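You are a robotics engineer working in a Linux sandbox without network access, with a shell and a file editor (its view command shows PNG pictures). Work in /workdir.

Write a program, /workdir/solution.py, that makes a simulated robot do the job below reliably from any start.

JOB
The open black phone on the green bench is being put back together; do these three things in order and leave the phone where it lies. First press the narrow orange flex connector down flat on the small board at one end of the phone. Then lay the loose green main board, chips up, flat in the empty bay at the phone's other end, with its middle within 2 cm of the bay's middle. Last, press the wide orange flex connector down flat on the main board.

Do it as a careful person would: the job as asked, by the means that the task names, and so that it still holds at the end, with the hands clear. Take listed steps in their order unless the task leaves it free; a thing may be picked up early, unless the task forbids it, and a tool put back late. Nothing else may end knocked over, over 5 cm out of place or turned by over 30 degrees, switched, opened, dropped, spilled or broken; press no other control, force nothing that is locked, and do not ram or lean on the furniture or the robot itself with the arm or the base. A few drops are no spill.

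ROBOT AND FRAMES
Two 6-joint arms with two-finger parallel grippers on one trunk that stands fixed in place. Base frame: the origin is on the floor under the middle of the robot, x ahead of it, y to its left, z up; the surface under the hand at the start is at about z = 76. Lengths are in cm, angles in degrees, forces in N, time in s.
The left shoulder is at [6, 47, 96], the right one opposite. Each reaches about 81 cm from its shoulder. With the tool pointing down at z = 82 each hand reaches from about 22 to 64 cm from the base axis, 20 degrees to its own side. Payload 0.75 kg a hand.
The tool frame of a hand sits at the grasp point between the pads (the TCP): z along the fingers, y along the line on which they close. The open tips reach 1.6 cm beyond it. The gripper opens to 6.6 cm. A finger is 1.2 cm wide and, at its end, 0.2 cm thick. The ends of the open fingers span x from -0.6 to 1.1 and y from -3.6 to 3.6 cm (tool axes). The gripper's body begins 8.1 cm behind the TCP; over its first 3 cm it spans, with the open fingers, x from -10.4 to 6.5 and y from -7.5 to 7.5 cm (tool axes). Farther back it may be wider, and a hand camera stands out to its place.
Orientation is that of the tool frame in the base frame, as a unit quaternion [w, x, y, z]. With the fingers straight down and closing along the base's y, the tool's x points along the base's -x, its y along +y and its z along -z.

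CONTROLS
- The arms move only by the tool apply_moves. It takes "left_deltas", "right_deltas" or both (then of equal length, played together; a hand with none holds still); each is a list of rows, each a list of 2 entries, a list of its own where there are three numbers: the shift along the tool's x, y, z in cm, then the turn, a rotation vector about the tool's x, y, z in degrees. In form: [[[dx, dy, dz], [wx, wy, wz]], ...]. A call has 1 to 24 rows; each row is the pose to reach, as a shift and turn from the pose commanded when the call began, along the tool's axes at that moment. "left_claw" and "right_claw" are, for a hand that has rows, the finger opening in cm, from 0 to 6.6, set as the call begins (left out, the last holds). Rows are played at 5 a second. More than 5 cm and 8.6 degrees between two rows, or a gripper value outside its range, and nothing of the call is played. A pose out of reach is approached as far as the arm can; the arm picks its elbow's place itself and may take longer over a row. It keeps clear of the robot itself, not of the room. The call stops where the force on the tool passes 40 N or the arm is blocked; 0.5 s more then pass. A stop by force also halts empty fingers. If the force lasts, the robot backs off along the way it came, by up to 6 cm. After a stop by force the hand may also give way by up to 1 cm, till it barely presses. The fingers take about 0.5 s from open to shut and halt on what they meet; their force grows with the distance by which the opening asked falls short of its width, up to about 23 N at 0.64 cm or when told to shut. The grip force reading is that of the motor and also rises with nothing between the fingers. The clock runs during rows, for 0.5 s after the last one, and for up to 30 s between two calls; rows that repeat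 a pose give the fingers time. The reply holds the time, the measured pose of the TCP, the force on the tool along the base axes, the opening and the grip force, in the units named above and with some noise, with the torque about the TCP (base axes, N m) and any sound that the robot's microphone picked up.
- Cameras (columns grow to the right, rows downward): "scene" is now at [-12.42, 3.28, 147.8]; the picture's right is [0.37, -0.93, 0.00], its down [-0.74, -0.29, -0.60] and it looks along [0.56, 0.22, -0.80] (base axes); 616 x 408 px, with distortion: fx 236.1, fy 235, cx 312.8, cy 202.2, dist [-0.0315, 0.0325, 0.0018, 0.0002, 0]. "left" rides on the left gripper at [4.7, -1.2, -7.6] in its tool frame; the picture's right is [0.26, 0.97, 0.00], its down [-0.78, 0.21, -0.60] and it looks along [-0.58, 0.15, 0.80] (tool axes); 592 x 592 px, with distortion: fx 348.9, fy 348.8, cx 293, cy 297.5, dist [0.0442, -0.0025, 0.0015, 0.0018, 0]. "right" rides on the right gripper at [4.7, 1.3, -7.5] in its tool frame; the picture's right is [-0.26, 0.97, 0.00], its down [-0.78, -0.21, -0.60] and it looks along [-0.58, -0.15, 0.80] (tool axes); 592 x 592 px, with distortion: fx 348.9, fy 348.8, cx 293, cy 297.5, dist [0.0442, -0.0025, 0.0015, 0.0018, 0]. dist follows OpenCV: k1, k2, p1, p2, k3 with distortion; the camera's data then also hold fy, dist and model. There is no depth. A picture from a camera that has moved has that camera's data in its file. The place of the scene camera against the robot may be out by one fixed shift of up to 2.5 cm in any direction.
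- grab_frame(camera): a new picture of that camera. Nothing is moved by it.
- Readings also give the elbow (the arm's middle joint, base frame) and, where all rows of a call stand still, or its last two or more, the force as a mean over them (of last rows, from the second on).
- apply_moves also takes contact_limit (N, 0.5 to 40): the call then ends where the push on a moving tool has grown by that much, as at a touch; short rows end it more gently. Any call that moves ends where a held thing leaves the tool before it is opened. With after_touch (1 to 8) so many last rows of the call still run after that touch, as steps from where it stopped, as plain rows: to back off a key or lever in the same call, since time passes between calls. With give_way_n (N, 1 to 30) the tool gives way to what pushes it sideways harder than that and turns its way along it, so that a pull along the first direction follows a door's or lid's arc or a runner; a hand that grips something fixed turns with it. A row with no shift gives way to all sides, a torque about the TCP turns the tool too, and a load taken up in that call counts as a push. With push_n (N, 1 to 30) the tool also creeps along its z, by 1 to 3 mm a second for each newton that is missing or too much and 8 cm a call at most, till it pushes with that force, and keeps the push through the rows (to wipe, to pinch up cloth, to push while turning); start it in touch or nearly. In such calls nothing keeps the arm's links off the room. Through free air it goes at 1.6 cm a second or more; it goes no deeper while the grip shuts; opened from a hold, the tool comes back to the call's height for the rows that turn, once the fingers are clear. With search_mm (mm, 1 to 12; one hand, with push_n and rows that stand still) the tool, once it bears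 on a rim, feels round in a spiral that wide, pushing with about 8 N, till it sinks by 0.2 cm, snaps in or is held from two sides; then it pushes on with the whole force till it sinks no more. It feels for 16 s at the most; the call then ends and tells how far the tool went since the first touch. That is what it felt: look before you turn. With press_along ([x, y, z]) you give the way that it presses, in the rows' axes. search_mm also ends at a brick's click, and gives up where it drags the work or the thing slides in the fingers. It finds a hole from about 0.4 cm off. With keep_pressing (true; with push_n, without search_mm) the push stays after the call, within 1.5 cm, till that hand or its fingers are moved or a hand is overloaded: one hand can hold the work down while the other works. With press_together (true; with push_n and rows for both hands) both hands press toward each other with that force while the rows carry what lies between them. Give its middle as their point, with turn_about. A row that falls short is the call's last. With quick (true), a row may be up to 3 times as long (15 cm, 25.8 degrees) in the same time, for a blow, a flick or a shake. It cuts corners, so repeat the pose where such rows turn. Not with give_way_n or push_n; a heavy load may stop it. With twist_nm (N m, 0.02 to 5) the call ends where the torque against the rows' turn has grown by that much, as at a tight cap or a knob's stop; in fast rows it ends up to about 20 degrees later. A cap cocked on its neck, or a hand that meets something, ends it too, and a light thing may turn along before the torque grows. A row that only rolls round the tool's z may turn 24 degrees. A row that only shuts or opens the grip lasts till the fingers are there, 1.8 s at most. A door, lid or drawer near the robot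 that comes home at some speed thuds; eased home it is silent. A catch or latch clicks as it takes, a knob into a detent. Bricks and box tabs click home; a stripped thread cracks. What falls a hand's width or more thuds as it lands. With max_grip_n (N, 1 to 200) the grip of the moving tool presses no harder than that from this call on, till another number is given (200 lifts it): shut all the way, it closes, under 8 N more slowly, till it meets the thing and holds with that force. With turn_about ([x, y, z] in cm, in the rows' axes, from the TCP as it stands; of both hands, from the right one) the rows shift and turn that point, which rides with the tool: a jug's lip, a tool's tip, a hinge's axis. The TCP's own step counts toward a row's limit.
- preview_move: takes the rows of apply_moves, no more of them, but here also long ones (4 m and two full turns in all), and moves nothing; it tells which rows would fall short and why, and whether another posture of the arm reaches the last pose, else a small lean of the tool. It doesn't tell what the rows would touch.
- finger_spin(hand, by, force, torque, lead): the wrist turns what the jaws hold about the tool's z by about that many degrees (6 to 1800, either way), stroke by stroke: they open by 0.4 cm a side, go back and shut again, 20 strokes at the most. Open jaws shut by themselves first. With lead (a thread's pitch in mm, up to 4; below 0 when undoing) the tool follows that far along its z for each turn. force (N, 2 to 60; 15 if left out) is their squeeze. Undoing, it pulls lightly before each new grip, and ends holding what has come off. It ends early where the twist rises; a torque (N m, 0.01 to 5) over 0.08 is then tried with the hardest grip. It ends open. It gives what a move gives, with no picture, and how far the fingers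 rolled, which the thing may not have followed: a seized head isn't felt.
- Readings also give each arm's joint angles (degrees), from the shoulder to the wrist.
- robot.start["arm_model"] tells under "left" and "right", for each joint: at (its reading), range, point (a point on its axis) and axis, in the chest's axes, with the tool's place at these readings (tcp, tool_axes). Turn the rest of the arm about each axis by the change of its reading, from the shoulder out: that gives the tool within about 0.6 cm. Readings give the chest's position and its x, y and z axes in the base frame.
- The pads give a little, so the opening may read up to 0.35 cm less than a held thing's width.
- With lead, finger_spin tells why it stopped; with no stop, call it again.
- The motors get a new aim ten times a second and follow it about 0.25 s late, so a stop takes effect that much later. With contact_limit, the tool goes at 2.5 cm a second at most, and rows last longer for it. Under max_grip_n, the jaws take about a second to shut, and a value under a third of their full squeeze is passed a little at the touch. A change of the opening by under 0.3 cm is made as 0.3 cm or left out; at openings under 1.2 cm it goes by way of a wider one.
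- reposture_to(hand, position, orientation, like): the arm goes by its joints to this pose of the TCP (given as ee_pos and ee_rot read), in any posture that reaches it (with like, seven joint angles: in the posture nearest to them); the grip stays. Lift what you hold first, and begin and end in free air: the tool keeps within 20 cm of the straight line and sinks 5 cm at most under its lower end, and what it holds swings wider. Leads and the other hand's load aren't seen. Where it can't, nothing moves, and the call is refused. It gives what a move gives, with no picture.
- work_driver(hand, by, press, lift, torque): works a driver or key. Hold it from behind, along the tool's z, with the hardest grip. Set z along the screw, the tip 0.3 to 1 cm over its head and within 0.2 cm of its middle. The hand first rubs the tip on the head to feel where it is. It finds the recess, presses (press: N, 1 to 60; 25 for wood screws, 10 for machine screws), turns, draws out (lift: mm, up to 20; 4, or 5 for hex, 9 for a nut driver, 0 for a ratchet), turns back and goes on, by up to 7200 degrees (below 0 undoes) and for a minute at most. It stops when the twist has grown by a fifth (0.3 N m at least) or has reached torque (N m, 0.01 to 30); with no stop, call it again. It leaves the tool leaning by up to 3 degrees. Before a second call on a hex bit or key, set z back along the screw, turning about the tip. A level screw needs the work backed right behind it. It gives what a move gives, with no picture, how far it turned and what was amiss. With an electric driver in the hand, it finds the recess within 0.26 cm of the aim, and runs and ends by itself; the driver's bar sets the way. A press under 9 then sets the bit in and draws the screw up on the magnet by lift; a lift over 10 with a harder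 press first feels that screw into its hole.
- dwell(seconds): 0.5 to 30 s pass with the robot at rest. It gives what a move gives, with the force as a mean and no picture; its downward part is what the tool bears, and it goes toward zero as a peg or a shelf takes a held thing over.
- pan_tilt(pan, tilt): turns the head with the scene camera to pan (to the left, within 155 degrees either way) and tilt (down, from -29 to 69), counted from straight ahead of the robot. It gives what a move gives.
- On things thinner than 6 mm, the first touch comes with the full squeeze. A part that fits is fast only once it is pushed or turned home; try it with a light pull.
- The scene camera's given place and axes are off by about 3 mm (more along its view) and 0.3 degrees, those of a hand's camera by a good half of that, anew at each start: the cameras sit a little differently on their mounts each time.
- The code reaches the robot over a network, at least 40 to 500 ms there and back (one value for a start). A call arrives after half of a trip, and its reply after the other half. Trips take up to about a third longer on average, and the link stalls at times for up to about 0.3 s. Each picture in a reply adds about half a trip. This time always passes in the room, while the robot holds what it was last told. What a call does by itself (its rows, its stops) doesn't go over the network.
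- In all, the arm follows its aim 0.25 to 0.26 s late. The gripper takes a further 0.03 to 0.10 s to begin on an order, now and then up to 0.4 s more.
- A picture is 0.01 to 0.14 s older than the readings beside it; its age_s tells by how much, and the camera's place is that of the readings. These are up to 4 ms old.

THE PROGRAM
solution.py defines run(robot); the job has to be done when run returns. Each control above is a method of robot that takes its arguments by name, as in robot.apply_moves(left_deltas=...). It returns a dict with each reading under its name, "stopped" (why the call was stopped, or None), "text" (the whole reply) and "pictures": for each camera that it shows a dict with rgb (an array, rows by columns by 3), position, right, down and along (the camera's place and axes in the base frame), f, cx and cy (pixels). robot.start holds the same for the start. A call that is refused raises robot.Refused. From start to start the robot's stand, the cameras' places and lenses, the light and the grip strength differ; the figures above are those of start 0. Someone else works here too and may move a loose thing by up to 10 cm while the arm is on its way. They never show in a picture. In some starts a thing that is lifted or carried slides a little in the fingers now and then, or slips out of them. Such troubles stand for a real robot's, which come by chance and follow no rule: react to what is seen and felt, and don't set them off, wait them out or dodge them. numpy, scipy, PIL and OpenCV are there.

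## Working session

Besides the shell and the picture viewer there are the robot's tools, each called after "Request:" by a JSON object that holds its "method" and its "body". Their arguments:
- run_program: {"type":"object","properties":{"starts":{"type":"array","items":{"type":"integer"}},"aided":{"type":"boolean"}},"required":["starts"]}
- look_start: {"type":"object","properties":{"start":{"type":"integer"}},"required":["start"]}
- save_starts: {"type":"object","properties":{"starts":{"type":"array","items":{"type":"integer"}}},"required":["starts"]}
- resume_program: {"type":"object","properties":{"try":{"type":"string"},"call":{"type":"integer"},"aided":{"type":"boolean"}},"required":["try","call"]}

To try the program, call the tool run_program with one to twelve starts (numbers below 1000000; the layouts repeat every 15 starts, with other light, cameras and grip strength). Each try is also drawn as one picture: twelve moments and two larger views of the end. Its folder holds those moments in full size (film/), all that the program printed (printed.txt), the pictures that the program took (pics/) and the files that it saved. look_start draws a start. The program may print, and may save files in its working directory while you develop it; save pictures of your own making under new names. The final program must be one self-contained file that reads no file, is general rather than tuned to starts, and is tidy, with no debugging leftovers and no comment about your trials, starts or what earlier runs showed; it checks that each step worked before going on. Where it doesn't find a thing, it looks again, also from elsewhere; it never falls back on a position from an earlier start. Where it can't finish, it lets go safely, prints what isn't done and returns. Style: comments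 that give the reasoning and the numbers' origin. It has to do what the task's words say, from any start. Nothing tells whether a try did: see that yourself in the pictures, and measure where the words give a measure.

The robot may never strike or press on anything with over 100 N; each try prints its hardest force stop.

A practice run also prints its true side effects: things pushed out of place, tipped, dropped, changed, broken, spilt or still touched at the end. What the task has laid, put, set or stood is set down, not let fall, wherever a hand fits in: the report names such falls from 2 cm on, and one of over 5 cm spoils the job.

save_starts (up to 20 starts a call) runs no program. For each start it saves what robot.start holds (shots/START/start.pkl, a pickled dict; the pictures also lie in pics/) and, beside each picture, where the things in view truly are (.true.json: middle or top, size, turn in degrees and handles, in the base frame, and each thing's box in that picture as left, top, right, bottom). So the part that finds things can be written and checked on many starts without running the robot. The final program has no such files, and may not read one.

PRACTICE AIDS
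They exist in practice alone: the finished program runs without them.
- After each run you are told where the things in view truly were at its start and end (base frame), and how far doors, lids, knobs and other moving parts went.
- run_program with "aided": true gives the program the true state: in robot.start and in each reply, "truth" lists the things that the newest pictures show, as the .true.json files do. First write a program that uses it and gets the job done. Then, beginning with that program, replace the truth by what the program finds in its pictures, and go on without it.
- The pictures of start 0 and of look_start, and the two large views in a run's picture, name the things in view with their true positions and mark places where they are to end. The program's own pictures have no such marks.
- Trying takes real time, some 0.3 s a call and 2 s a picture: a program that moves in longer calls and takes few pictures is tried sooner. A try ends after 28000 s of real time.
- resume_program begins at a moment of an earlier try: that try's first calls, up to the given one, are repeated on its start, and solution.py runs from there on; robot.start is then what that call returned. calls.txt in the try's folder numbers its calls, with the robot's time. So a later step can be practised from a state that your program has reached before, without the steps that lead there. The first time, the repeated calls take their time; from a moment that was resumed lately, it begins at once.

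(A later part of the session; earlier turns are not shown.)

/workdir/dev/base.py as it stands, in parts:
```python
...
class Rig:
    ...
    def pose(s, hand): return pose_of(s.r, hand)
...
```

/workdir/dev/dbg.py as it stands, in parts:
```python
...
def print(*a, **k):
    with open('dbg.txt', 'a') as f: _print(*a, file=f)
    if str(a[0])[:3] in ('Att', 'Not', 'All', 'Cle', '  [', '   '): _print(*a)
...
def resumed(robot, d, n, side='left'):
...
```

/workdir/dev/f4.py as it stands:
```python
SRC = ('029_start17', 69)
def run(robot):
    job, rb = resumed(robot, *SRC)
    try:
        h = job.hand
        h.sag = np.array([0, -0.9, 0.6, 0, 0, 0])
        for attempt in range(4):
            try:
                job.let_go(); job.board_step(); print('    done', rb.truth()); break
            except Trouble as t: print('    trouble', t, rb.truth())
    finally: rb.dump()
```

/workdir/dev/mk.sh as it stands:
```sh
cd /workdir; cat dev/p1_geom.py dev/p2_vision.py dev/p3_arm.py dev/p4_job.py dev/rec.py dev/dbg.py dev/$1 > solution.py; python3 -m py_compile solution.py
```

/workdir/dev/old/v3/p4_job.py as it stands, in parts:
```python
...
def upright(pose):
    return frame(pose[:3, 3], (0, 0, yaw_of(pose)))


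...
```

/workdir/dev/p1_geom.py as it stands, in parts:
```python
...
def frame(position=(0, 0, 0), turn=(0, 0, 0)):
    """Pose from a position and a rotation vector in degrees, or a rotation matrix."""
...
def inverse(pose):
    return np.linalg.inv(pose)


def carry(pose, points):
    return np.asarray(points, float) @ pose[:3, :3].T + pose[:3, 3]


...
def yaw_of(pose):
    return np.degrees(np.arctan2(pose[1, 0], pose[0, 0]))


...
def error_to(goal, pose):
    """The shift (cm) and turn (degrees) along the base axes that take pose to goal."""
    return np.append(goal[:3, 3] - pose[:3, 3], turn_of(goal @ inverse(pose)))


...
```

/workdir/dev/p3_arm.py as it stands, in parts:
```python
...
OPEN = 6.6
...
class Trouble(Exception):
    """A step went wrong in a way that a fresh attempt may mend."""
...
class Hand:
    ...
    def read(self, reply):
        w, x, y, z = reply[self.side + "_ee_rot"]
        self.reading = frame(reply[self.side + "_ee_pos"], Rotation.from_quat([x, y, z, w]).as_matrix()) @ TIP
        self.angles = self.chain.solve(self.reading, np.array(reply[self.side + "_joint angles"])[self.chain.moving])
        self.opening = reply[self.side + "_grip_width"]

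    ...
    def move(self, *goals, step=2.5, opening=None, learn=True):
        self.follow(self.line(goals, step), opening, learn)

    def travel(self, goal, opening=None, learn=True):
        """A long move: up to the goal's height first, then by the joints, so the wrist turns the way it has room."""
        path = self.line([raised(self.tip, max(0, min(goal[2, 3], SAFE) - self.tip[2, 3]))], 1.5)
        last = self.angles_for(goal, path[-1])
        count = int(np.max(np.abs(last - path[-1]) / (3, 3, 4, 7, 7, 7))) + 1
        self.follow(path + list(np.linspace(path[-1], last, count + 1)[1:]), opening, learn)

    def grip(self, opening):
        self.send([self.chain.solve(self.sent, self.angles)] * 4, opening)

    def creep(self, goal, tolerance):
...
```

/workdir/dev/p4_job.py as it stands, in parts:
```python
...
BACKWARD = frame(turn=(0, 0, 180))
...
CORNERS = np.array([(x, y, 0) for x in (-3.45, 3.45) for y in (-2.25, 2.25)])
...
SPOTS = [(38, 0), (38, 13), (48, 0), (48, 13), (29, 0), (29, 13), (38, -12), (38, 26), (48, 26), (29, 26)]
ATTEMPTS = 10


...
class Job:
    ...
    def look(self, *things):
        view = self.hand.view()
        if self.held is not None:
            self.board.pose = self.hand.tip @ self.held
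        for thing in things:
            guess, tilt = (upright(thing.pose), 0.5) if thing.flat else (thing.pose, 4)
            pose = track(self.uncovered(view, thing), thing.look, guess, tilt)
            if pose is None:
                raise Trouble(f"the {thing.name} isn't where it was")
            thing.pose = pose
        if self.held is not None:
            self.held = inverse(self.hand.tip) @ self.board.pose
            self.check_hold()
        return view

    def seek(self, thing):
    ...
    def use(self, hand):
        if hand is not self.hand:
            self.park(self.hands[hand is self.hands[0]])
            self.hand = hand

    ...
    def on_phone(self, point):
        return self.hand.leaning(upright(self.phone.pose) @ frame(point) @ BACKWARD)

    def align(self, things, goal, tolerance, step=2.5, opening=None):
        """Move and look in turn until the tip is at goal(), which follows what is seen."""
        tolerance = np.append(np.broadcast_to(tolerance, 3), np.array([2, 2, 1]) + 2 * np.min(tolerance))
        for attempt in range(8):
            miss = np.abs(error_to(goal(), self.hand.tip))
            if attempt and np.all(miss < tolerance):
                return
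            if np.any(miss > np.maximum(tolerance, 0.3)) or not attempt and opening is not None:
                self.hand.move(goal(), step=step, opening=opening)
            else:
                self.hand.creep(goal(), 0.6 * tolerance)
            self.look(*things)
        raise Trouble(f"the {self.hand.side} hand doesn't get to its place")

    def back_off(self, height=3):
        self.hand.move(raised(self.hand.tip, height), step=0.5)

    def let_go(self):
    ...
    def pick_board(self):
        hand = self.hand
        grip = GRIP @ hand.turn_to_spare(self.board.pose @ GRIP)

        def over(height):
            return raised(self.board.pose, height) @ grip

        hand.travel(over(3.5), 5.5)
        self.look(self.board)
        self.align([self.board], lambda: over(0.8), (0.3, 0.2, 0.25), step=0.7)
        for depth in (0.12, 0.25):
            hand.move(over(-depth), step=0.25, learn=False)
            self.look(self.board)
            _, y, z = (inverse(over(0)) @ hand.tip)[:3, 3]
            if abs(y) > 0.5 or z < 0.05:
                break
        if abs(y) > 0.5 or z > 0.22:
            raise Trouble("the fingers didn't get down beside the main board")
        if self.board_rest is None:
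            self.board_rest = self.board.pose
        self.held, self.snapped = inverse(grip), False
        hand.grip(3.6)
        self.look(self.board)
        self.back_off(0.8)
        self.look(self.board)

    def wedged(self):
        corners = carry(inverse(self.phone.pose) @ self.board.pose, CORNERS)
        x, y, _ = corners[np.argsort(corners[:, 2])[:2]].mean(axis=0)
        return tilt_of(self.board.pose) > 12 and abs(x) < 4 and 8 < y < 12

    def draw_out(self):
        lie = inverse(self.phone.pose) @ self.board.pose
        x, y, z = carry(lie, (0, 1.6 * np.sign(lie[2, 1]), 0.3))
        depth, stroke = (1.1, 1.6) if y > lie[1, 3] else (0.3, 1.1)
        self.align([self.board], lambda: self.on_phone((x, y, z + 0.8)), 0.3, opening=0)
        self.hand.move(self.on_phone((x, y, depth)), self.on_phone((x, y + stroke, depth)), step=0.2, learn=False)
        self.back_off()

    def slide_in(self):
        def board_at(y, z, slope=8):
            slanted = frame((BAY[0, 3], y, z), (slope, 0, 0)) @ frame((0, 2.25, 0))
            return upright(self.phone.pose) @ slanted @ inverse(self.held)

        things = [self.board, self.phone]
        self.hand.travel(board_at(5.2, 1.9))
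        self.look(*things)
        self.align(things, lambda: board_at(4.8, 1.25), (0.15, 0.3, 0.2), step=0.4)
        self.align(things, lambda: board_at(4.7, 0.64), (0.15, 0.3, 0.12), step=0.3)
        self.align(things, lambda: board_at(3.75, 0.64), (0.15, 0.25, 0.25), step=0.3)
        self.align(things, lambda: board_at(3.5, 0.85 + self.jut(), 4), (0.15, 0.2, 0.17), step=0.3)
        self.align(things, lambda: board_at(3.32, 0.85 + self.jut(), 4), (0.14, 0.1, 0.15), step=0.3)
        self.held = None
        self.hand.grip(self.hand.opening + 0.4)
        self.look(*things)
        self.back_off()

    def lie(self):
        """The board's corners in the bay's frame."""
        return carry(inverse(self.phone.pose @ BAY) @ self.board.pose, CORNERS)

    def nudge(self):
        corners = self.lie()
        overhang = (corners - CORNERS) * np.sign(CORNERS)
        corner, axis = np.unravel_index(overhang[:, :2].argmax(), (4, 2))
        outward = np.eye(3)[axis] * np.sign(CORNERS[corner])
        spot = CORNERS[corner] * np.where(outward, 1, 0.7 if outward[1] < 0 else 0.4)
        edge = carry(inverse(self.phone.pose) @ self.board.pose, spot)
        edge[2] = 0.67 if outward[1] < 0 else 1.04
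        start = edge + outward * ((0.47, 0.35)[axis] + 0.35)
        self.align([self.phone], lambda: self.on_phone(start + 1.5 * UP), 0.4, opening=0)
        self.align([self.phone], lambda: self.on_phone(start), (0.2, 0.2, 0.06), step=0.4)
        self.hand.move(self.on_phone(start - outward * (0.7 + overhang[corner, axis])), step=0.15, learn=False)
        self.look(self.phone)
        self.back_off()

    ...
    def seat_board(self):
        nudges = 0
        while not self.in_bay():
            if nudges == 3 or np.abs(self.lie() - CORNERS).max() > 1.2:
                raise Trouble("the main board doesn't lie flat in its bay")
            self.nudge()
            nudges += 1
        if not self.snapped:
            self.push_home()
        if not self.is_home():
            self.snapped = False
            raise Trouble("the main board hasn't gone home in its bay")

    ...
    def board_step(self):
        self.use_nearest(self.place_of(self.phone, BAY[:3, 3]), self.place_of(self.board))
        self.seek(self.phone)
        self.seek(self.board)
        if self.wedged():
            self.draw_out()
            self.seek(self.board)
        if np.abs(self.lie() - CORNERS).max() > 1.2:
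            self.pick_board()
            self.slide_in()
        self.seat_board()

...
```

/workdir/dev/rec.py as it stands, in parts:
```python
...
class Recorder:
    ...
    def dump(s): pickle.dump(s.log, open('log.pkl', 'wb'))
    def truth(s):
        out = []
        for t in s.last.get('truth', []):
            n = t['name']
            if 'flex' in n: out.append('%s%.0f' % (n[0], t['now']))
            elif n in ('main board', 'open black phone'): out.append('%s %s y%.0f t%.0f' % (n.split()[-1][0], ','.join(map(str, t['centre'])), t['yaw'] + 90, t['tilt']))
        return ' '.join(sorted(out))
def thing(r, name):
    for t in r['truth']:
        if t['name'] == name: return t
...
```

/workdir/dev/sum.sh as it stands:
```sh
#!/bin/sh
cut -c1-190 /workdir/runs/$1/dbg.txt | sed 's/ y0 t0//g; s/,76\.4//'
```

```bash
cd /workdir && sh dev/sum.sh 031_start17 | sed 's/ n[0-9] / /; s/ w2[0-9]//' | head -30; sed -i "s/^SRC.*/SRC = ('029_start17', 69)/" dev/f4.py; sh dev/mk.sh f4.py
```

```text
144 283s seek phone [38.5 -1.73 75.74] [-0. 0. 4.37] skew [-2.35 1.96 0.03] | b 37.6,6.4,76.8 y0 t17 p 38.2,-2.4
146 287s seek main board [37.72 6.91 76.39] [-16.97 -0.92 5.68] skew [-2.35 1.96 0.03] | b 37.6,6.4,76.8 y0 t17 p 38.2,-2.4
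146 287s == draw_out | b 37.6,6.4,76.8 y0 t17 p 38.2,-2.4
148 291s look miss [-0.1 -0.16 0.05 -0.14 0.26 0.09] | b 37.6,6.4,76.8 y0 t17 p 38.2,-2.4
152 302s seek main board [37.71 7.49 76.36] [-15.89 -1.06 4.92] skew [-2.35 1.96 0.03] | b 37.6,7.0,76.8 y0 t16 p 38.2,-2.0
152 302s == pick_board | b 37.6,7.0,76.8 y0 t16 p 38.2,-2.0
154 306s look tipB [-2.95 -1.17 3.41] | b 37.6,7.0,76.8 y0 t16 p 38.2,-2.0
156 309s look miss [-0.06 0.07 -0.64 0.42 0.46 -0.12] | b 37.6,7.0,76.8 y0 t16 p 38.2,-2.0
158 311s look miss [-0.12 0.08 -0.64 0.36 0.76 0.07] | b 37.6,7.0,76.8 y0 t16 p 38.2,-2.0
160 313s look miss [-0.19 0.08 -0.59 0.26 0.59 0.5 ] | b 37.7,6.9,76.8 y1 t16 p 38.2,-2.0
162 315s look miss [-0.24 0.08 -0.59 0.55 0.5 -0.32] | b 37.7,6.9,76.8 y1 t16 p 38.2,-2.0
164 318s look miss [-0.26 0.08 -0.57 0.09 0.42 -0.22] | b 37.7,6.9,76.8 y1 t17 p 38.2,-2.0
166 320s look miss [-0.26 0.1 -0.56 0.1 0.56 -0.03] | b 37.7,6.8,76.9 y1 t17 p 38.2,-2.0
168 322s look miss [-0.27 0.08 -0.56 0.25 0.71 -0.19] | b 37.8,6.7,76.9 y2 t17 p 38.2,-2.0
170 324s look miss [-0.26 0.08 -0.56 0.47 0.55 0.07] | b 37.8,6.7,76.9 y2 t17 p 38.2,-2.0
    trouble the left hand doesn't get to its place b 37.8,6.7,76.9 y2 t17 p 38.2,-2.0
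173 332s seek phone [38.52 -1.43 75.77] [-0. 0. 4.26] skew [-2.41 1.99 0.03] | b 37.8,6.7,76.9 y2 t18 p 38.2,-2.0
175 337s seek main board [38. 7.1 76.44] [-17.21 -1.13 7.03] skew [-2.41 1.99 0.03] | b 37.8,6.7,76.9 y2 t18 p 38.2,-2.0
175 337s == draw_out | b 37.8,6.7,76.9 y2 t18 p 38.2,-2.0
177 340s look miss [0.16 -0.54 0.94 -1.2 -0.56 -0.09] | b 37.9,6.5,77.0 y2 t0 p 38.3,-2.2
179 343s look miss [0.16 -0.02 0.05 0.06 -0.27 0.23] | b 37.9,6.5,76.9 y2 t18 p 38.3,-2.2
183 354s seek main board [38.43 7.48 76.41] [-16.45 -0.73 6.55] skew [-2.41 1.99 0.03] | b 38.3,7.0,76.9 y2 t17 p 38.6,-1.9 y-1 t0
183 354s == pick_board | b 38.3,7.0,76.9 y2 t17 p 38.6,-1.9 y-1 t0
185 358s look tipB [-2.83 -1.27 3.28] | b 38.3,7.0,76.9 y2 t17 p 38.6,-1.9 y-1 t0
187 361s look miss [0.21 -0.02 -0.5 -0.44 0.21 0.81] | b 38.4,6.8,76.9 y2 t18 p 38.6,-1.9 y-1 t0
189 363s look miss [0.06 -0.06 -0.47 -0.7 0.42 0.67] | b 38.5,6.6,77.0 y3 t19 p 38.6,-1.9 y-1 t0
191 365s look miss [-0.04 -0.07 -0.43 -0.69 0.93 0.49] | b 38.7,6.4,77.0 y4 t20 p 38.6,-1.9 y-1 t0
193 368s look miss [-0.1 -0.09 -0.42 -0.72 0.34 0.33] | b 38.7,6.2,77.1 y5 t21 p 38.6,-1.9 y-1 t0
195 370s look miss [-0.15 -0.11 -0.31 -2.35 0.55 0.63] | b 38.9,6.0,77.2 y6 t24 p 38.6,-1.9 y-1 t0
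197 372s look miss [-0.18 -0.15 -0.33 -1.37 0.57 0.44] | b 39.0,5.8,77.3 y7 t26 p 38.6,-1.9 y-1 t0
```

Request:
{"method": "resume_program", "body": {"try": "029_start17", "call": 69, "aided": true}}

```text
start 17: the program ran to its end; ended at 222 s after 43 calls; force stops 0; side effects: none; picture: runs/032_start17/film.png
truly, at the start (base frame, cm): narrow flex connector middle [39.0, -8.5, 76.8], turned to 22.0 degrees (shut 0.0, open 100.0); main board middle [37.0, 14.0, 77.4], turned -90.0 degrees; main board bay top [38.0, 3.6, 76.3], turned -89.0 degrees; wide flex connector middle [38.1, 1.7, 76.9], turned to 24.0 degrees (shut 0.0, open 100.0); alcohol dabber pot middle [48.5, 22.5, 78.6], turned -90.0 degrees; opening pick middle [48.9, 30.1, 76.1], turned 10.0 degrees; charging board middle [37.4, -9.1, 76.5], turned -90.0 degrees; opening pick middle [49.8, 33.7, 76.1], turned -40.0 degrees; ceramic soldering tile middle [37.0, 14.0, 76.6], turned -90.0 degrees; open black phone middle [38.0, -2.0, 76.4], turned -90.0 degrees; opening pick middle [49.4, 37.0, 76.1], turned -90.0 degrees; board brush middle [57.4, 30.3, 76.4], turned -10.0 degrees; screw tray middle [43.3, 44.6, 76.9], turned -90.0 degrees; warmer dial middle [55.5, -9.5, 79.8], turned to 0.0 degrees (shut 0.0, open 270.0); warmer switch middle [56.1, -14.8, 79.8], turned to -11.0 degrees (shut -11.0, open 11.0); flux jar lid middle [50.0, -27.0, 78.8], turned -90.0 degrees
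truly, at the end (base frame, cm): narrow flex connector middle [38.7, -8.2, 76.6], turned to 1.5 degrees (shut 0.0, open 100.0); main board middle [38.0, 4.0, 76.5], turned -91.0 degrees; main board bay top [38.0, 4.0, 76.3], turned -90.0 degrees; wide flex connector middle [38.0, 1.9, 77.2], turned to 53.8 degrees (shut 0.0, open 100.0); open black phone middle [37.8, -1.6, 76.4], turned -91.0 degrees; power key middle [41.8, 0.2, 76.4], slid to -0.0 (shut 0.0, open 0.1); ceramic soldering tile middle [37.0, 14.0, 76.6], turned -90.0 degrees; charging board middle [37.1, -8.7, 76.5], turned -91.0 degrees; bench drawer middle [46.3, -4.2, 65.9], slid to 0.0 (shut 0.0, open 32.0); warmer dial middle [55.5, -9.5, 79.8], turned to 0.0 degrees (shut 0.0, open 270.0); flux swab middle [39.1, -31.0, 76.3], turned -4.0 degrees; alcohol dabber pot middle [48.5, 22.5, 78.6], turned -90.0 degrees; flux jar lid middle [50.0, -27.0, 78.8], turned -90.0 degrees; warmer switch middle [56.1, -14.8, 79.8], turned to -11.0 degrees (shut -11.0, open 11.0); flux jar middle [50.0, -27.0, 77.5], turned -90.0 degrees; screen warmer middle [63.0, -7.0, 80.5], turned -90.0 degrees
truly, parts that move: narrow flex connector turns from 0 (shut) to 100 (open) degrees: 22 at the start, 1.4 to 22 on the way, 1.5 at the end; wide flex connector turns from 0 (shut) to 100 (open) degrees: 24 at the start, 24 to 53.8 on the way, 53.8 at the end; warmer dial turns from 0 (shut) to 270 (open) degrees: 0 at the start, 0 to 0 on the way, 0 at the end; warmer switch turns from -11 (shut) to 11 (open) degrees: -11 at the start, -11 to -11 on the way, -11 at the end; bench drawer slides from 0 (shut) to 320 (open) mm: 0 at the start, 0 to 0 on the way, 0 at the end; power key slides from 0 (shut) to 1 (open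) mm: -0 at the start, -0 to -0 on the way, -0 at the end
  [109] heard: snap
    done b 38.0,4.0,76.5 y-1 t0 n2 p 37.8,-1.6,76.4 y-1 t0 w54
```

```bash
cd /workdir && sh dev/sum.sh 032_start17 | sed 's/ n[0-9] / /; s/ w2[0-9]//' | head -20
```

```text
71 164s seek phone [38.28 -1.45 75.75] [-0. 0. 4.27] skew [-2.19 2.01 0. ] | b 36.8,4.8,77.0 y-3 t0 p 38.0,-2.0
73 169s seek main board [37.24 5.23 76.62] [-0.28 -0.69 2.53] skew [-2.19 2.01 0. ] | b 36.8,4.8,77.0 y-3 t0 p 38.0,-2.0
73 169s == pick_board | b 36.8,4.8,77.0 y-3 t0 p 38.0,-2.0
75 172s look tipB [-2.3 -0.11 3.52] | b 36.8,4.8,77.0 y-3 t0 p 38.0,-2.0
77 175s look miss [0.22 0.01 0.07 -0.31 -0.23 0.13] | b 36.8,4.8,77.0 y-3 t0 p 38.0,-2.0
79 178s look tipB [-2.53 -0.04 -0.01] | b 36.8,4.8,77.0 y-3 t0 p 38.0,-2.0
81 180s look held 4.40 [0.23 -0.02 -0. ] [-0.18 -0.24 -0.51] | b 37.0,4.8,77.1 y-2 t0 p 38.0,-1.6 y-1 t0
83 182s look held 4.40 [0.23 -0.02 -0.01] [-0.19 -0.26 -0.51] | b 37.0,4.8,78.0 y-2 t0 p 38.0,-1.6 y-1 t0
83 182s == slide_in | b 37.0,4.8,78.0 y-2 t0 p 38.0,-1.6 y-1 t0
85 185s look tip [-3.36 6.65 2.29] edge [-0.61 4.43 2. ] [7.81 -0.22 0.55] | b 37.5,5.0,78.4 y-1 t7 p 38.0,-1.6 y-1 t0
87 188s look miss [0.13 -0.05 -0.03 -0.01 -0.02 -0.12] edge [-0.22 4.86 1.27] [7.88 0.28 0.1 ] | b 38.0,5.4,77.7 y-1 t8 p 38.0,-1.6 y-1 t0
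89 190s look miss [0.01 -0.02 0.04 -0.09 -0.12 -0.06] edge [-0.11 4.72 0.58] [7.95 0.33 0.04] | b 38.1,5.3,77.0 y-1 t8 p 38.0,-1.6 y-1 t0
91 193s look miss [-0.06 0.02 0.07 -0.01 -0.26 -0.07] edge [-0.04 3.73 0.55] [7.95 0.44 0.04] | b 38.1,4.3,77.0 y-1 t8 p 38.0,-1.6 y-1 t0
93 196s look miss [-0.02 -0.05 0.11 -0.04 0.29 0.55] edge [-0.09 3.52 0.75] [3.9 -0.12 -0.55] | b 38.0,4.2,77.0 y-2 t4 p 37.9,-1.6 y-1 t0 w35
97 199s look miss [-0.01 -0.05 -0. 0.57 0.35 0.33] edge [-0.09 3.35 0.89] [3.36 -0.18 -0.32] | b 38.1,3.9,77.2 y-2 t3 p 37.9,-1.7 y-1 t0 w53
99 201s look tip [-2.8 5.63 1.02] edge [-0.09 3.34 0.51] [0.25 -0.22 -0.4 ] | b 38.1,3.9,76.7 y-2 t0 p 37.9,-1.7 y-1 t0 w54
102 206s look tip [-1.95 4.51 3.94] edge [-0.11 3.32 0.42] [0.08 0.08 -0.31] | b 38.1,3.9,76.7 y-2 t0 p 37.9,-1.7 y-1 t0 w54
102 206s SEATED True z [0.14 0.14 0.13 0.13] | b 38.1,3.9,76.7 y-2 t0 p 37.9,-1.7 y-1 t0 w54
102 206s == push_home | b 38.1,3.9,76.7 y-2 t0 p 37.9,-1.7 y-1 t0 w54
104 208s look miss [0.14 -0.11 0.06 0.14 -0.14 -0.06] | b 38.1,3.9,76.7 y-2 t0 p 37.9,-1.7 y-1 t0 w54
```

```bash
cd /workdir && ls runs | grep 024; for s in 18 20 21 22; do grep -n "== pick_board" runs/024_start$s/dbg.txt | cut -c1-120; grep "ANGLE narr" runs/024_start$s/dbg.txt | cut -c1-60; done
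python3 - <<'E'
import glob,collections,re
c=collections.Counter()
for f in glob.glob('/workdir/runs/02[014]_*/dbg.txt'):
    run=[]
    for l in open(f):
        m=re.search(r'look miss \[([^\]]*)\]',l)
        if m:
            v=[abs(float(x)) for x in m.group(1).split()[:3]]
            c['coarse' if max(v)>0.4 else 'fine']+=1
            run.append(max(v)>0.3)
            if len(run)>=2 and run[-1] and run[-2]: print(f.split('/')[-2], l[:100])
        else: run=[]
print(c)
E
```

```text
024_start17
024_start18
024_start19
024_start20
024_start21
024_start22
14:24 61s == pick_board | b 32.0,14.0,77.4 y0 t0 n1 p 33.0,-2.0,76.4 y0 t0 w24
19 44s ANGLE narr 4.8 | b 32.0,14.0,77.4 y0 t0 n1 p 33.0,-2.
13:25 60s == pick_board | b 37.0,14.0,77.4 y0 t0 n1 p 38.0,-2.0,76.4 y0 t0 w24
20 43s ANGLE narr -1.9 | b 37.0,14.0,77.4 y0 t0 n1 p 38.0,-2
14:28 80s == pick_board | b 32.0,14.0,77.4 y0 t0 n1 p 33.0,-2.0,76.4 y0 t0 w24
17 44s ANGLE narr 3.4 | b 32.0,14.0,77.4 y0 t0 n1 p 33.0,-2.
14:37 91s == pick_board | b 42.0,14.0,77.4 y0 t0 n1 p 42.9,-2.1,76.4 y0 t0 w24
19 42s ANGLE narr 3.0 | b 42.0,14.0,77.4 y0 t0 n1 p 42.9,-2.
024_start20 54 101s look miss [-0.04 -0.05 0.37 -0.31 0.06 -0.05] edge [-0.06 3.56 0.48] [4.41 0.17 0.04] | b 38
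020_start7 9 25s look miss [-0.03 0.09 -0.33 -0.25 0.04 0.02] | b 42.0,14.0,77.4 y0 t0 n22 p 43.0,-2.0,76.4 y0 
021_start7 144 188s look miss [0.13 -0.16 0.56 -0.24 -0.21 0.1 ] | b 43.1,3.5,76.7 y0 t0 n2 p 43.0,-2.1,76.4 y-
Counter({'fine': 311, 'coarse': 4})
```

```bash
cd /workdir && python3 - <<'E'
p='dev/p4_job.py'; s=open(p).read()
old=s[s.index("    def draw_out(self):"):s.index("    def slide_in(self):")]
new='''    def draw_out(self):
        away = np.sign(self.board.pose[:3, 1] @ self.phone.pose[:3, 1])

        def at(beyond, height):
            x, y, _ = carry(self.board.pose, (0, 2.25 * away, 0.3))
            edge = frame((x, y, self.phone.pose[2, 3]), (0, 0, yaw_of(self.board.pose)))
            return edge @ frame((0, beyond * away, height)) @ BACKWARD

        if self.board.pose[2, 1] * away > 0:
            way = [(-0.6, 2.6), (-0.6, 1.0), (1.4, 1.0)]
        else:
            way = [(-0.8, 0.95), (0.8, 0.55), (0.8, 0.1), (-1.2, 0.1)]
        self.align([self.board], lambda: at(way[0][0], 3), 0.4, opening=0)
        self.align([self.board], lambda: at(*way[0]), 0.2, step=0.5)
        self.hand.move(*[at(*point) for point in way[1:]], step=0.2, learn=False)
        self.back_off()

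'''
s=s.replace(old,new)
old=s[s.index("        for attempt in range(8):\n            miss"):s.index('        raise Trouble(f"the {self.hand.side} hand doesn')]
new='''        moves = 0
        for attempt in range(8):
            miss = np.abs(error_to(goal(), self.hand.tip))
            if attempt and np.all(miss < tolerance):
                return
            if np.any(miss > np.maximum(tolerance, 0.3)) or not attempt and opening is not None:
                moves += 1
                if moves > 3:
                    break
                self.hand.move(goal(), step=step, opening=opening)
            else:
                self.hand.creep(goal(), 0.6 * tolerance)
            self.look(*things)
'''
s=s.replace(old,new)
open(p,'w').write(s)
E
cat > dev/f3.py <<'E'
DROPS = [(-0.6, 8.6, -14, 1.25), (-0.6, 10.45, 22, 1.35), (-0.6, 8.7, -14, 1.25), (-0.6, 10.6, 22, 1.35)]
def run(robot):
    job, rb = resumed(robot, '024_start20', 20)
    try:
        job.hand = None; job.use(job.hands[0]); h = job.hand
        job.seek(job.phone); job.seek(job.board); job.pick_board()
        for x, y, slope, z in DROPS:
            try:
                goal = lambda y=y, z=z, slope=slope: upright(job.phone.pose) @ frame((x, y, z), (slope, 0, 0)) @ inverse(job.held)
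                h.travel(goal(7, 2.1, 4)); job.look(job.board, job.phone); h.move(goal(y, z + 1)); job.align([job.board], lambda: goal(y, z + 0.4), (0.3, 0.12, 0.3), step=0.4)
            except Trouble as t: print('    trouble', t)
            h.grip(4.9); job.held = None; job.back_off(); job.look()
            print('    DROP', x, y, rb.truth())
            for attempt in range(3):
                try:
                    job.let_go(); job.seek(job.phone); job.seek(job.board)
                    if job.wedged():
                        job.draw_out(); job.seek(job.board); print('    drawn', rb.truth(), thing(rb.last, 'ceramic soldering tile')['centre'])
                    job.pick_board(); print('    picked', rb.truth()); break
                except Trouble as t: print('    trouble', t, rb.truth())
            else: break
    finally: rb.dump()
E
sh dev/mk.sh f3.py
```

```text
(no output)
```

Request:
{"method": "resume_program", "body": {"try": "024_start20", "call": 20, "aided": true}}

```text
start 20: the program ran to its end; ended at 194 s after 78 calls; force stops 0; side effects: phone main is still touched; picture: runs/033_start20/film.png
truly, at the start (base frame, cm): narrow flex connector middle [39.0, -8.5, 76.8], turned to 22.0 degrees (shut 0.0, open 100.0); main board middle [37.0, 14.0, 77.4], turned -90.0 degrees; main board bay top [38.0, 3.6, 76.3], turned -89.0 degrees; wide flex connector middle [38.1, 1.7, 76.9], turned to 24.0 degrees (shut 0.0, open 100.0); charging board middle [37.4, -9.1, 76.5], turned -90.0 degrees; warmer dial middle [55.5, -9.5, 79.8], turned to 0.0 degrees (shut 0.0, open 270.0); warmer switch middle [56.1, -14.8, 79.8], turned to -11.0 degrees (shut -11.0, open 11.0); open black phone middle [38.0, -2.0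, 76.4], turned -90.0 degrees; flux jar lid middle [50.0, -27.0, 78.8], turned -90.0 degrees; power key middle [41.9, -0.1, 76.4], slid to -0.0 (shut 0.0, open 0.1); flux jar middle [50.0, -27.0, 77.5], turned -90.0 degrees; flux swab middle [39.1, -31.0, 76.3], turned -4.0 degrees; screen warmer middle [63.0, -7.0, 80.5], turned -90.0 degrees; alcohol dabber pot middle [48.5, 22.5, 78.6], turned -90.0 degrees; ceramic soldering tile middle [37.0, 14.0, 76.6], turned -90.0 degrees; opening pick middle [48.9, 30.1, 76.1], turned 10.0 degrees
truly, at the end (base frame, cm): narrow flex connector middle [39.7, -10.8, 76.6], turned to 1.7 degrees (shut 0.0, open 100.0); main board middle [38.8, 3.3, 77.0], turned -89.0 degrees; main board bay top [38.7, 1.4, 76.3], turned -89.0 degrees; wide flex connector middle [38.8, -0.6, 76.9], turned to 23.8 degrees (shut 0.0, open 100.0); open black phone middle [38.7, -4.2, 76.4], turned -90.0 degrees; ceramic soldering tile middle [37.0, 14.8, 76.6], turned -89.0 degrees; charging board middle [38.0, -11.4, 76.5], turned -90.0 degrees; bench drawer middle [46.3, -4.2, 65.9], slid to 0.0 (shut 0.0, open 32.0); warmer dial middle [55.5, -9.5, 79.8], turned to 0.0 degrees (shut 0.0, open 270.0); flux swab middle [39.1, -31.0, 76.3], turned -4.0 degrees; alcohol dabber pot middle [48.5, 22.5, 78.6], turned -90.0 degrees; flux jar lid middle [50.0, -27.0, 78.8], turned -90.0 degrees; warmer switch middle [56.1, -14.8, 79.8], turned to -11.0 degrees (shut -11.0, open 11.0); flux jar middle [50.0, -27.0, 77.5], turned -90.0 degrees; screen warmer middle [63.0, -7.0, 80.5], turned -90.0 degrees; cell tester middle [63.0, 15.5, 77.2], turned -90.0 degrees
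truly, parts that move: narrow flex connector turns from 0 (shut) to 100 (open) degrees: 22 at the start, 1 to 22 on the way, 1.7 at the end; wide flex connector turns from 0 (shut) to 100 (open) degrees: 24 at the start, 23.8 to 24 on the way, 23.8 at the end; warmer dial turns from 0 (shut) to 270 (open) degrees: 0 at the start, 0 to 0 on the way, 0 at the end; warmer switch turns from -11 (shut) to 11 (open) degrees: -11 at the start, -11 to -11 on the way, -11 at the end; power key slides from 0 (shut) to 1 (open) mm: -0 at the start, -0 to -0 on the way, -0 at the end; bench drawer slides from 0 (shut) to 320 (open) mm: 0 at the start, 0 to 0 on the way, 0 at the end; test button slides from 0 (shut) to 2 (open) mm: -0 at the start, -0 to -0 on the way, -0 at the end
    DROP -0.6 8.6 b 37.9,6.9,76.8 y0 t17 n1 p 38.0,-2.0,76.4 y0 t0 w24
    drawn b 37.9,5.7,77.0 y0 t12 n2 p 38.0,-2.0,76.4 y0 t0 w24 [37.0, 14.8, 76.6]
    trouble the main board isn't between the fingers b 38.2,5.3,77.0 y0 t12 n2 p 38.2,-2.3,76.4 y-1 t0 w24
    trouble the main board isn't between the fingers b 38.4,4.1,76.9 y1 t11 n2 p 38.4,-3.3,76.4 y0 t0 w24
    trouble the main board isn't between the fingers b 38.8,3.3,77.0 y1 t0 n2 p 38.7,-4.2,76.4 y0 t0 w24
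```

```bash
cd /workdir && sh dev/sum.sh 033_start20 | sed 's/ n[0-9] / /; s/ w2[0-9]//' | tail -n +12
```

```text
    DROP -0.6 8.6 b 37.9,6.9,76.8 y0 t17 p 38.0,-2.0
45 97s seek phone [37.65 -2.58 76.27] [-0. -0. -2.56] skew [1.12 -1.92 -0.01] | b 37.9,6.9,76.8 y0 t17 p 38.0,-2.0
47 102s seek main board [37.61 6.3 76.77] [-16.15 0.37 -2.79] skew [1.12 -1.92 -0.01] | b 37.9,6.9,76.8 y0 t17 p 38.0,-2.0
47 102s == draw_out | b 37.9,6.9,76.8 y0 t17 p 38.0,-2.0
49 105s look miss [-0.14 0.02 -0.17 -0.06 0.12 -0.62] | b 37.9,6.9,76.8 y0 t17 p 38.0,-2.0
51 108s look miss [-0.08 -0.09 -0.04 -0.2 -0.23 0.04] | b 37.9,6.9,76.8 y0 t17 p 38.0,-2.0
56 122s seek main board [37.52 5.19 76.96] [12.09 -0.5 -2.96] skew [1.12 -1.92 -0.01] | b 37.9,5.7,77.0 y0 t12 p 38.0,-2.0
    drawn b 37.9,5.7,77.0 y0 t12 p 38.0,-2.0 [37.0, 14.8, 76.6]
56 122s == pick_board | b 37.9,5.7,77.0 y0 t12 p 38.0,-2.0
58 126s look tipB [-2.58 1.01 3.24] | b 37.9,5.7,77.0 y0 t12 p 38.0,-2.0
60 129s look miss [-0.03 -0.07 -0.08 0.19 0.01 -0.19] | b 37.9,5.7,77.0 y0 t12 p 38.0,-2.0
62 133s look tipB [-2.53 0.1 0.14] | b 38.0,5.5,77.0 y0 t12 p 38.1,-2.2
64 135s look tipB [-2.52 0.1 0.15] | b 38.2,5.3,77.0 y0 t12 p 38.2,-2.4
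    trouble the main board isn't between the fingers b 38.2,5.3,77.0 y0 t12 p 38.2,-2.3 y-1 t0
70 147s seek phone [37.87 -3.73 76.3 ] [0. -0. -2.94] skew [1.36 -2.09 -0.01] | b 38.3,4.4,76.9 y0 t11 p 38.3,-3.1
72 151s seek main board [37.87 3.81 76.93] [10.6 -0.29 -2.76] skew [1.36 -2.09 -0.01] | b 38.3,4.4,76.9 y0 t11 p 38.3,-3.1
72 151s == pick_board | b 38.3,4.4,76.9 y0 t11 p 38.3,-3.1
74 155s look tipB [-2.8 0.91 3.27] | b 38.3,4.4,76.9 y0 t11 p 38.3,-3.1
76 158s look miss [0.04 0.02 0.05 -0.17 0.06 -0.23] | b 38.3,4.4,76.9 y0 t11 p 38.3,-3.1
78 161s look tipB [-2.48 -0.08 0.17] | b 38.4,4.4,76.9 y0 t11 p 38.4,-3.2
80 163s look tipB [-2.48 -0.07 0.18] | b 38.4,4.3,76.9 y0 t11 p 38.4,-3.2
    trouble the main board isn't between the fingers b 38.4,4.1,76.9 y1 t11 p 38.4,-3.3
86 174s seek phone [38.02 -4.72 76.32] [-0. -0. -2.7] skew [1.34 -2.1 -0.01] | b 38.5,3.3,76.9 y1 t10 p 38.5,-4.1
88 178s seek main board [38.08 2.66 76.9 ] [9.86 -0.27 -1.77] skew [1.34 -2.1 -0.01] | b 38.5,3.3,76.9 y1 t10 p 38.5,-4.1
88 178s == pick_board | b 38.5,3.3,76.9 y1 t10 p 38.5,-4.1
90 182s look tipB [-2.55 0.86 3.46] | b 38.5,3.3,76.9 y1 t10 p 38.5,-4.1
92 186s look miss [0.12 -0.01 -0.15 0.22 -0. -0.24] | b 38.5,3.3,76.9 y1 t10 p 38.5,-4.1
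94 189s look tipB [-2.54 -0.07 0.17] | b 38.6,3.2,76.9 y1 t10 p 38.6,-4.2
96 191s look tipB [-2.52 -0.1 0.16] | b 38.7,3.0,76.9 y1 t10 p 38.7,-4.3
    trouble the main board isn't between the fingers b 38.8,3.3,77.0 y1 t0 p 38.7,-4.2
```

```bash
cd /workdir && python3 - <<'E'
p='dev/p4_job.py'; s=open(p).read()
s=s.replace('''        if self.held is not None:
            self.held = None
            self.hand.grip(5.5)
''','''        if self.held is not None and self.hand.opening > SQUEEZE + 0.2:
            self.hand.grip(min(OPEN, self.hand.opening + 0.6))
        self.held = None
''')
s=s.replace("hand.grip(3.6)","hand.grip(SQUEEZE)").replace("ATTEMPTS = 10\n","SQUEEZE = 3.6\nATTEMPTS = 10\n")
s=s.replace('''        edge[2] = 0.67 if outward[1] < 0 else 1.04
        start = edge + outward * ((0.47, 0.35)[axis] + 0.35)
''','''        start = edge + outward * ((0.47, 0.35)[axis] + 0.35)
        end = start - outward * (0.7 + overhang[corner, axis])
        end[2] = 0.67 if outward[1] < 0 else 1.04
        start[2] = max(end[2], edge[2] - 0.1)
''')
s=s.replace("self.hand.move(self.on_phone(start - outward * (0.7 + overhang[corner, axis])), step=0.15, learn=False)","self.hand.move(self.on_phone(end), step=0.15, learn=False)")
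s=s.replace('''    def nudge(self):''','''    def at_bay(self):
        shifts = self.lie() - CORNERS
        return np.abs(shifts[:, :2]).max() < (2.8 if shifts[:, 2].min() < 0.3 else 1.2)

    def nudge(self):''')
s=s.replace("if nudges == 3 or np.abs(self.lie() - CORNERS).max() > 1.2:","if nudges == 4 or not self.at_bay():")
s=s.replace("        if np.abs(self.lie() - CORNERS).max() > 1.2:\n","        if not self.at_bay():\n")
open(p,'w').write(s)
E
sed -i "s/^SRC.*/SRC = ('033_start20', 43)/" dev/f4.py; sed -i 's/h.sag = .*/pass/' dev/f4.py; sh dev/mk.sh f4.py
```

```text
(no output)
```

Request:
{"method": "resume_program", "body": {"try": "033_start20", "call": 43, "aided": true}}

```text
start 20: the program ran to its end; ended at 224 s after 67 calls; force stops 0; side effects: none; picture: runs/034_start20/film.png
truly, at the start (base frame, cm): narrow flex connector middle [39.0, -8.5, 76.8], turned to 22.0 degrees (shut 0.0, open 100.0); main board middle [37.0, 14.0, 77.4], turned -90.0 degrees; main board bay top [38.0, 3.6, 76.3], turned -89.0 degrees; wide flex connector middle [38.1, 1.7, 76.9], turned to 24.0 degrees (shut 0.0, open 100.0); charging board middle [37.4, -9.1, 76.5], turned -90.0 degrees; warmer dial middle [55.5, -9.5, 79.8], turned to 0.0 degrees (shut 0.0, open 270.0); warmer switch middle [56.1, -14.8, 79.8], turned to -11.0 degrees (shut -11.0, open 11.0); open black phone middle [38.0, -2.0, 76.4], turned -90.0 degrees; flux jar lid middle [50.0, -27.0, 78.8], turned -90.0 degrees; power key middle [41.9, -0.1, 76.4], slid to -0.0 (shut 0.0, open 0.1); flux jar middle [50.0, -27.0, 77.5], turned -90.0 degrees; flux swab middle [39.1, -31.0, 76.3], turned -4.0 degrees; screen warmer middle [63.0, -7.0, 80.5], turned -90.0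 degrees; alcohol dabber pot middle [48.5, 22.5, 78.6], turned -90.0 degrees; ceramic soldering tile middle [37.0, 14.0, 76.6], turned -90.0 degrees; opening pick middle [48.9, 30.1, 76.1], turned 10.0 degrees
truly, at the end (base frame, cm): narrow flex connector middle [39.1, -9.3, 76.6], turned to 1.6 degrees (shut 0.0, open 100.0); main board middle [38.0, 2.9, 76.5], turned -90.0 degrees; main board bay top [38.0, 2.9, 76.3], turned -88.0 degrees; wide flex connector middle [38.1, 0.9, 76.9], turned to 24.0 degrees (shut 0.0, open 100.0); open black phone middle [38.1, -2.7, 76.4], turned -90.0 degrees; power key middle [41.9, -0.8, 76.4], slid to -0.0 (shut 0.0, open 0.1); charging board middle [37.5, -9.8, 76.5], turned -90.0 degrees; ceramic soldering tile middle [37.0, 14.8, 76.6], turned -89.0 degrees; bench drawer middle [46.3, -4.2, 65.9], slid to 0.0 (shut 0.0, open 32.0); warmer dial middle [55.5, -9.5, 79.8], turned to 0.0 degrees (shut 0.0, open 270.0); flux swab middle [39.1, -31.0, 76.3], turned -4.0 degrees; alcohol dabber pot middle [48.5, 22.5, 78.6], turned -90.0 degrees; flux jar lid middle [50.0, -27.0, 78.8], turned -90.0 degrees; warmer switch middle [56.1, -14.8, 79.8], turned to -11.0 degrees (shut -11.0, open 11.0); flux jar middle [50.0, -27.0, 77.5], turned -90.0 degrees; screen warmer middle [63.0, -7.0, 80.5], turned -90.0 degrees
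truly, parts that move: narrow flex connector turns from 0 (shut) to 100 (open) degrees: 22 at the start, 1.4 to 22 on the way, 1.6 at the end; wide flex connector turns from 0 (shut) to 100 (open) degrees: 24 at the start, 23.9 to 24 on the way, 24 at the end; warmer dial turns from 0 (shut) to 270 (open) degrees: 0 at the start, 0 to 0 on the way, 0 at the end; warmer switch turns from -11 (shut) to 11 (open) degrees: -11 at the start, -11 to -11 on the way, -11 at the end; power key slides from 0 (shut) to 1 (open) mm: -0 at the start, -0 to -0 on the way, -0 at the end; bench drawer slides from 0 (shut) to 320 (open) mm: 0 at the start, 0 to 0 on the way, 0 at the end
    trouble the main board doesn't lie flat in its bay b 38.0,6.3,76.9 y0 t19 n1 p 38.1,-2.4,76.4 y0 t0 w24
  [107] heard: snap
    done b 38.0,2.9,76.5 y0 t0 n2 p 38.1,-2.7,76.4 y0 t0 w24
```

```bash
cd /workdir && sh dev/sum.sh 034_start20 | sed 's/ n[0-9] / /; s/ w2[0-9]//' | cut -c1-150 | head -50
```

```text
45 100s seek phone [37.67 -2.51 76.23] [0. -0. -2.58] skew [1.15 -1.81 -0.02] | b 37.9,6.9,76.8 y0 t17 p 38.0,-2.0
47 105s seek main board [37.53 6.33 76.79] [-16.18 0.24 -2.84] skew [1.15 -1.81 -0.02] | b 37.9,6.9,76.8 y0 t17 p 38.0,-2.0
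47 105s == draw_out | b 37.9,6.9,76.8 y0 t17 p 38.0,-2.0
49 108s look miss [-0.1 0.07 -0.19 -0.03 0.23 -0.73] | b 37.9,6.9,76.8 y0 t17 p 38.0,-2.0
51 112s look miss [-0.01 -0.09 0.01 -0.17 0. 0.05] | b 37.9,6.9,76.8 y0 t17 p 38.0,-2.0
56 125s seek main board [37.62 5.64 76.83] [-18.04 0.19 -3.09] skew [1.15 -1.81 -0.02] | b 38.0,6.3,76.9 y0 t19 p 38.1,-2.4
58 129s look tip [-1.86 5.11 4.15] edge [-0.16 6.49 1.38] [-18.23 -0.38 -0.08] | b 38.0,6.3,76.9 y0 t19 p 38.1,-2.4
58 129s SEATED False z [1.07 -0.34 1.12 -0.29] | b 38.0,6.3,76.9 y0 t19 p 38.1,-2.4
    trouble the main board doesn't lie flat in its bay b 38.0,6.3,76.9 y0 t19 p 38.1,-2.4
60 133s seek phone [37.71 -2.94 76.25] [0. -0. -2.53] skew [1.17 -1.93 -0.02] | b 38.0,6.3,76.9 y0 t19 p 38.1,-2.4
62 137s seek main board [37.66 5.66 76.84] [-18.04 0.28 -3.08] skew [1.17 -1.93 -0.02] | b 38.0,6.3,76.9 y0 t19 p 38.1,-2.4
62 137s == draw_out | b 38.0,6.3,76.9 y0 t19 p 38.1,-2.4
64 141s look miss [-0.32 0.04 -0.13 0.21 0.21 -0.59] | b 38.0,6.3,76.9 y0 t19 p 38.1,-2.4
66 145s look miss [-0.11 0. -0.19 -0.04 -0.13 0.03] | b 38.0,6.3,76.9 y0 t19 p 38.1,-2.4
71 159s seek main board [37.59 4.79 76.96] [12.08 -0.39 -3.09] skew [1.17 -1.93 -0.02] | b 38.0,5.4,77.0 y0 t12 p 38.1,-2.4
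73 162s look tip [-1.88 4.66 4.16] edge [-0.13 5.6 0.29] [12.14 -0.33 -0.09] | b 38.0,5.4,77.0 y0 t12 p 38.1,-2.4
73 162s SEATED False z [-0.02 0.93 0.02 0.97] | b 38.0,5.4,77.0 y0 t12 p 38.1,-2.4
73 162s == nudge | b 38.0,5.4,77.0 y0 t12 p 38.1,-2.4
75 165s look miss [-0.32 0.18 -0.21 0.32 0.21 -0.55] | b 38.0,5.4,77.0 y0 t12 p 38.1,-2.4
77 169s look miss [-0.09 -0.12 -0.04 -0.15 -0.01 -0.07] | b 38.0,5.4,77.0 y0 t12 p 38.1,-2.4
80 176s look tip [-1.68 8.36 0.85] | b 38.0,3.2,76.8 y5 t7 p 38.1,-2.8
83 182s look tip [-2.19 4.67 3.89] edge [0.08 3.75 0.32] [6.47 -0.33 4.26] | b 38.0,3.2,76.8 y5 t7 p 38.1,-2.8
83 182s SEATED False z [-0. 0.51 0.07 0.57] | b 38.0,3.2,76.8 y5 t7 p 38.1,-2.8
83 182s == nudge | b 38.0,3.2,76.8 y5 t7 p 38.1,-2.8
85 185s look miss [-0.26 0.21 0.13 -0.03 -0.01 -0.03] | b 38.0,3.2,76.8 y5 t7 p 38.1,-2.8
87 188s look miss [0.13 -0.04 0.2 -0.26 -0.23 -0. ] | b 38.0,3.2,76.8 y5 t7 p 38.1,-2.8
93 194s look miss [-0.11 0.13 -0.02 0.32 0.21 -0.07] | b 38.0,3.2,76.8 y5 t7 p 38.1,-2.8
95 199s look tip [1.14 7.7 1.1 ] | b 38.0,2.9,76.7 p 38.1,-2.8
98 204s look tip [-2.05 4.76 3.94] edge [-0.11 3.31 0.41] [0.34 0.16 -0.7 ] | b 38.0,2.9,76.7 p 38.1,-2.8
98 204s SEATED True z [0.13 0.16 0.11 0.14] | b 38.0,2.9,76.7 p 38.1,-2.8
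98 204s == push_home | b 38.0,2.9,76.7 p 38.1,-2.8
100 207s look miss [-0.12 0.12 0.02 0.2 0.1 0.05] | b 38.0,2.9,76.7 p 38.1,-2.8
102 210s look miss [0.02 -0.09 0.06 -0.26 -0. 0.05] | b 38.0,2.9,76.7 p 38.1,-2.8
  [107] heard: snap
107 PRESS True [0.4, 6.6, 12.2, 12.1, 11.0] [4.4, -7.5, 11.0]
110 223s look tip [-2.08 4.52 3.86] edge [-0.11 3.3 0.29] [0.08 0.06 -0.58] | b 38.0,2.9,76.5 p 38.1,-2.7
110 223s SEATED True z [0. 0.01 -0. 0. ] | b 38.0,2.9,76.5 p 38.1,-2.7
    done b 38.0,2.9,76.5 p 38.1,-2.7
```

```bash
cd /workdir && sed -i 's/(0.8, 0.1), (-1.2, 0.1)\]/(0.8, 0.1), (-1.5, 0.1)]/' dev/p4_job.py && cat > dev/f3.py <<'E'
DROPS = [(-0.6, 10.45, 22, 1.35)]
def run(robot):
    job, rb = resumed(robot, '024_start20', 20)
    try:
        job.hand = None; job.use(job.hands[0]); h = job.hand
        job.seek(job.phone); job.seek(job.board); job.pick_board()
        for x, y, slope, z in DROPS:
            try:
                goal = lambda y=y, z=z, slope=slope: upright(job.phone.pose) @ frame((x, y, z), (slope, 0, 0)) @ inverse(job.held)
                h.travel(goal(7, 2.1, 4)); job.look(job.board, job.phone); h.move(goal(y, z + 1)); job.align([job.board], lambda: goal(y, z + 0.4), (0.3, 0.12, 0.3), step=0.4)
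            except Trouble as t: print('    trouble', t)
            h.grip(4.9); job.held = None; job.back_off(); job.look()
            print('    DROP', x, y, rb.truth())
        for attempt in range(5):
            try:
                job.let_go(); job.board_step(); print('    done', rb.truth()); break
            except Trouble as t: print('    trouble', t, rb.truth())
    finally: rb.dump()
E
sh dev/mk.sh f3.py
```

```text
(no output)
```

Request:
{"method": "resume_program", "body": {"try": "024_start20", "call": 20, "aided": true}}

```text
start 20: the program ran to its end; ended at 186 s after 81 calls; force stops 0; side effects: none; picture: runs/035_start20/film.png
truly, at the start (base frame, cm): narrow flex connector middle [39.0, -8.5, 76.8], turned to 22.0 degrees (shut 0.0, open 100.0); main board middle [37.0, 14.0, 77.4], turned -90.0 degrees; main board bay top [38.0, 3.6, 76.3], turned -89.0 degrees; wide flex connector middle [38.1, 1.7, 76.9], turned to 24.0 degrees (shut 0.0, open 100.0); charging board middle [37.4, -9.1, 76.5], turned -90.0 degrees; warmer dial middle [55.5, -9.5, 79.8], turned to 0.0 degrees (shut 0.0, open 270.0); warmer switch middle [56.1, -14.8, 79.8], turned to -11.0 degrees (shut -11.0, open 11.0); open black phone middle [38.0, -2.0, 76.4], turned -90.0 degrees; flux jar lid middle [50.0, -27.0, 78.8], turned -90.0 degrees; power key middle [41.9, -0.1, 76.4], slid to -0.0 (shut 0.0, open 0.1); flux jar middle [50.0, -27.0, 77.5], turned -90.0 degrees; flux swab middle [39.1, -31.0, 76.3], turned -4.0 degrees; screen warmer middle [63.0, -7.0, 80.5], turned -90.0 degrees; alcohol dabber pot middle [48.5, 22.5, 78.6], turned -90.0 degrees; ceramic soldering tile middle [37.0, 14.0, 76.6], turned -90.0 degrees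; opening pick middle [48.9, 30.1, 76.1], turned 10.0 degrees
truly, at the end (base frame, cm): narrow flex connector middle [39.2, -9.3, 76.6], turned to 1.5 degrees (shut 0.0, open 100.0); main board middle [38.1, 2.8, 76.5], turned -89.0 degrees; main board bay top [38.1, 2.8, 76.3], turned -88.0 degrees; wide flex connector middle [38.2, 0.7, 77.2], turned to 55.2 degrees (shut 0.0, open 100.0); open black phone middle [38.1, -2.8, 76.4], turned -89.0 degrees; power key middle [42.0, -0.8, 76.4], slid to -0.0 (shut 0.0, open 0.1); ceramic soldering tile middle [37.1, 13.9, 76.6], turned -90.0 degrees; charging board middle [37.6, -9.9, 76.5], turned -89.0 degrees; bench drawer middle [46.3, -4.2, 65.9], slid to 0.0 (shut 0.0, open 32.0); warmer dial middle [55.5, -9.5, 79.8], turned to 0.0 degrees (shut 0.0, open 270.0); flux swab middle [39.1, -31.0, 76.3], turned -4.0 degrees; alcohol dabber pot middle [48.5, 22.5, 78.6], turned -90.0 degrees; flux jar lid middle [50.0, -27.0, 78.8], turned -90.0 degrees; warmer switch middle [56.1, -14.8, 79.8], turned to -11.0 degrees (shut -11.0, open 11.0); flux jar middle [50.0, -27.0, 77.5], turned -90.0 degrees; screen warmer middle [63.0, -7.0, 80.5], turned -90.0 degrees
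truly, parts that move: narrow flex connector turns from 0 (shut) to 100 (open) degrees: 22 at the start, 1.4 to 22 on the way, 1.5 at the end; wide flex connector turns from 0 (shut) to 100 (open) degrees: 24 at the start, 24 to 55.2 on the way, 55.2 at the end; warmer dial turns from 0 (shut) to 270 (open) degrees: 0 at the start, 0 to 0 on the way, 0 at the end; warmer switch turns from -11 (shut) to 11 (open) degrees: -11 at the start, -11 to -11 on the way, -11 at the end; power key slides from 0 (shut) to 1 (open) mm: -0 at the start, -0 to -0 on the way, -0 at the end; bench drawer slides from 0 (shut) to 320 (open) mm: 0 at the start, 0 to 0 on the way, 0 at the end
    DROP -0.6 10.45 b 37.6,7.9,77.0 y-2 t20 n1 p 38.2,-2.7,76.4 y1 t0 w24
  [98] heard: snap
    done b 38.1,2.8,76.5 y1 t0 n2 p 38.1,-2.8,76.4 y1 t0 w55
```

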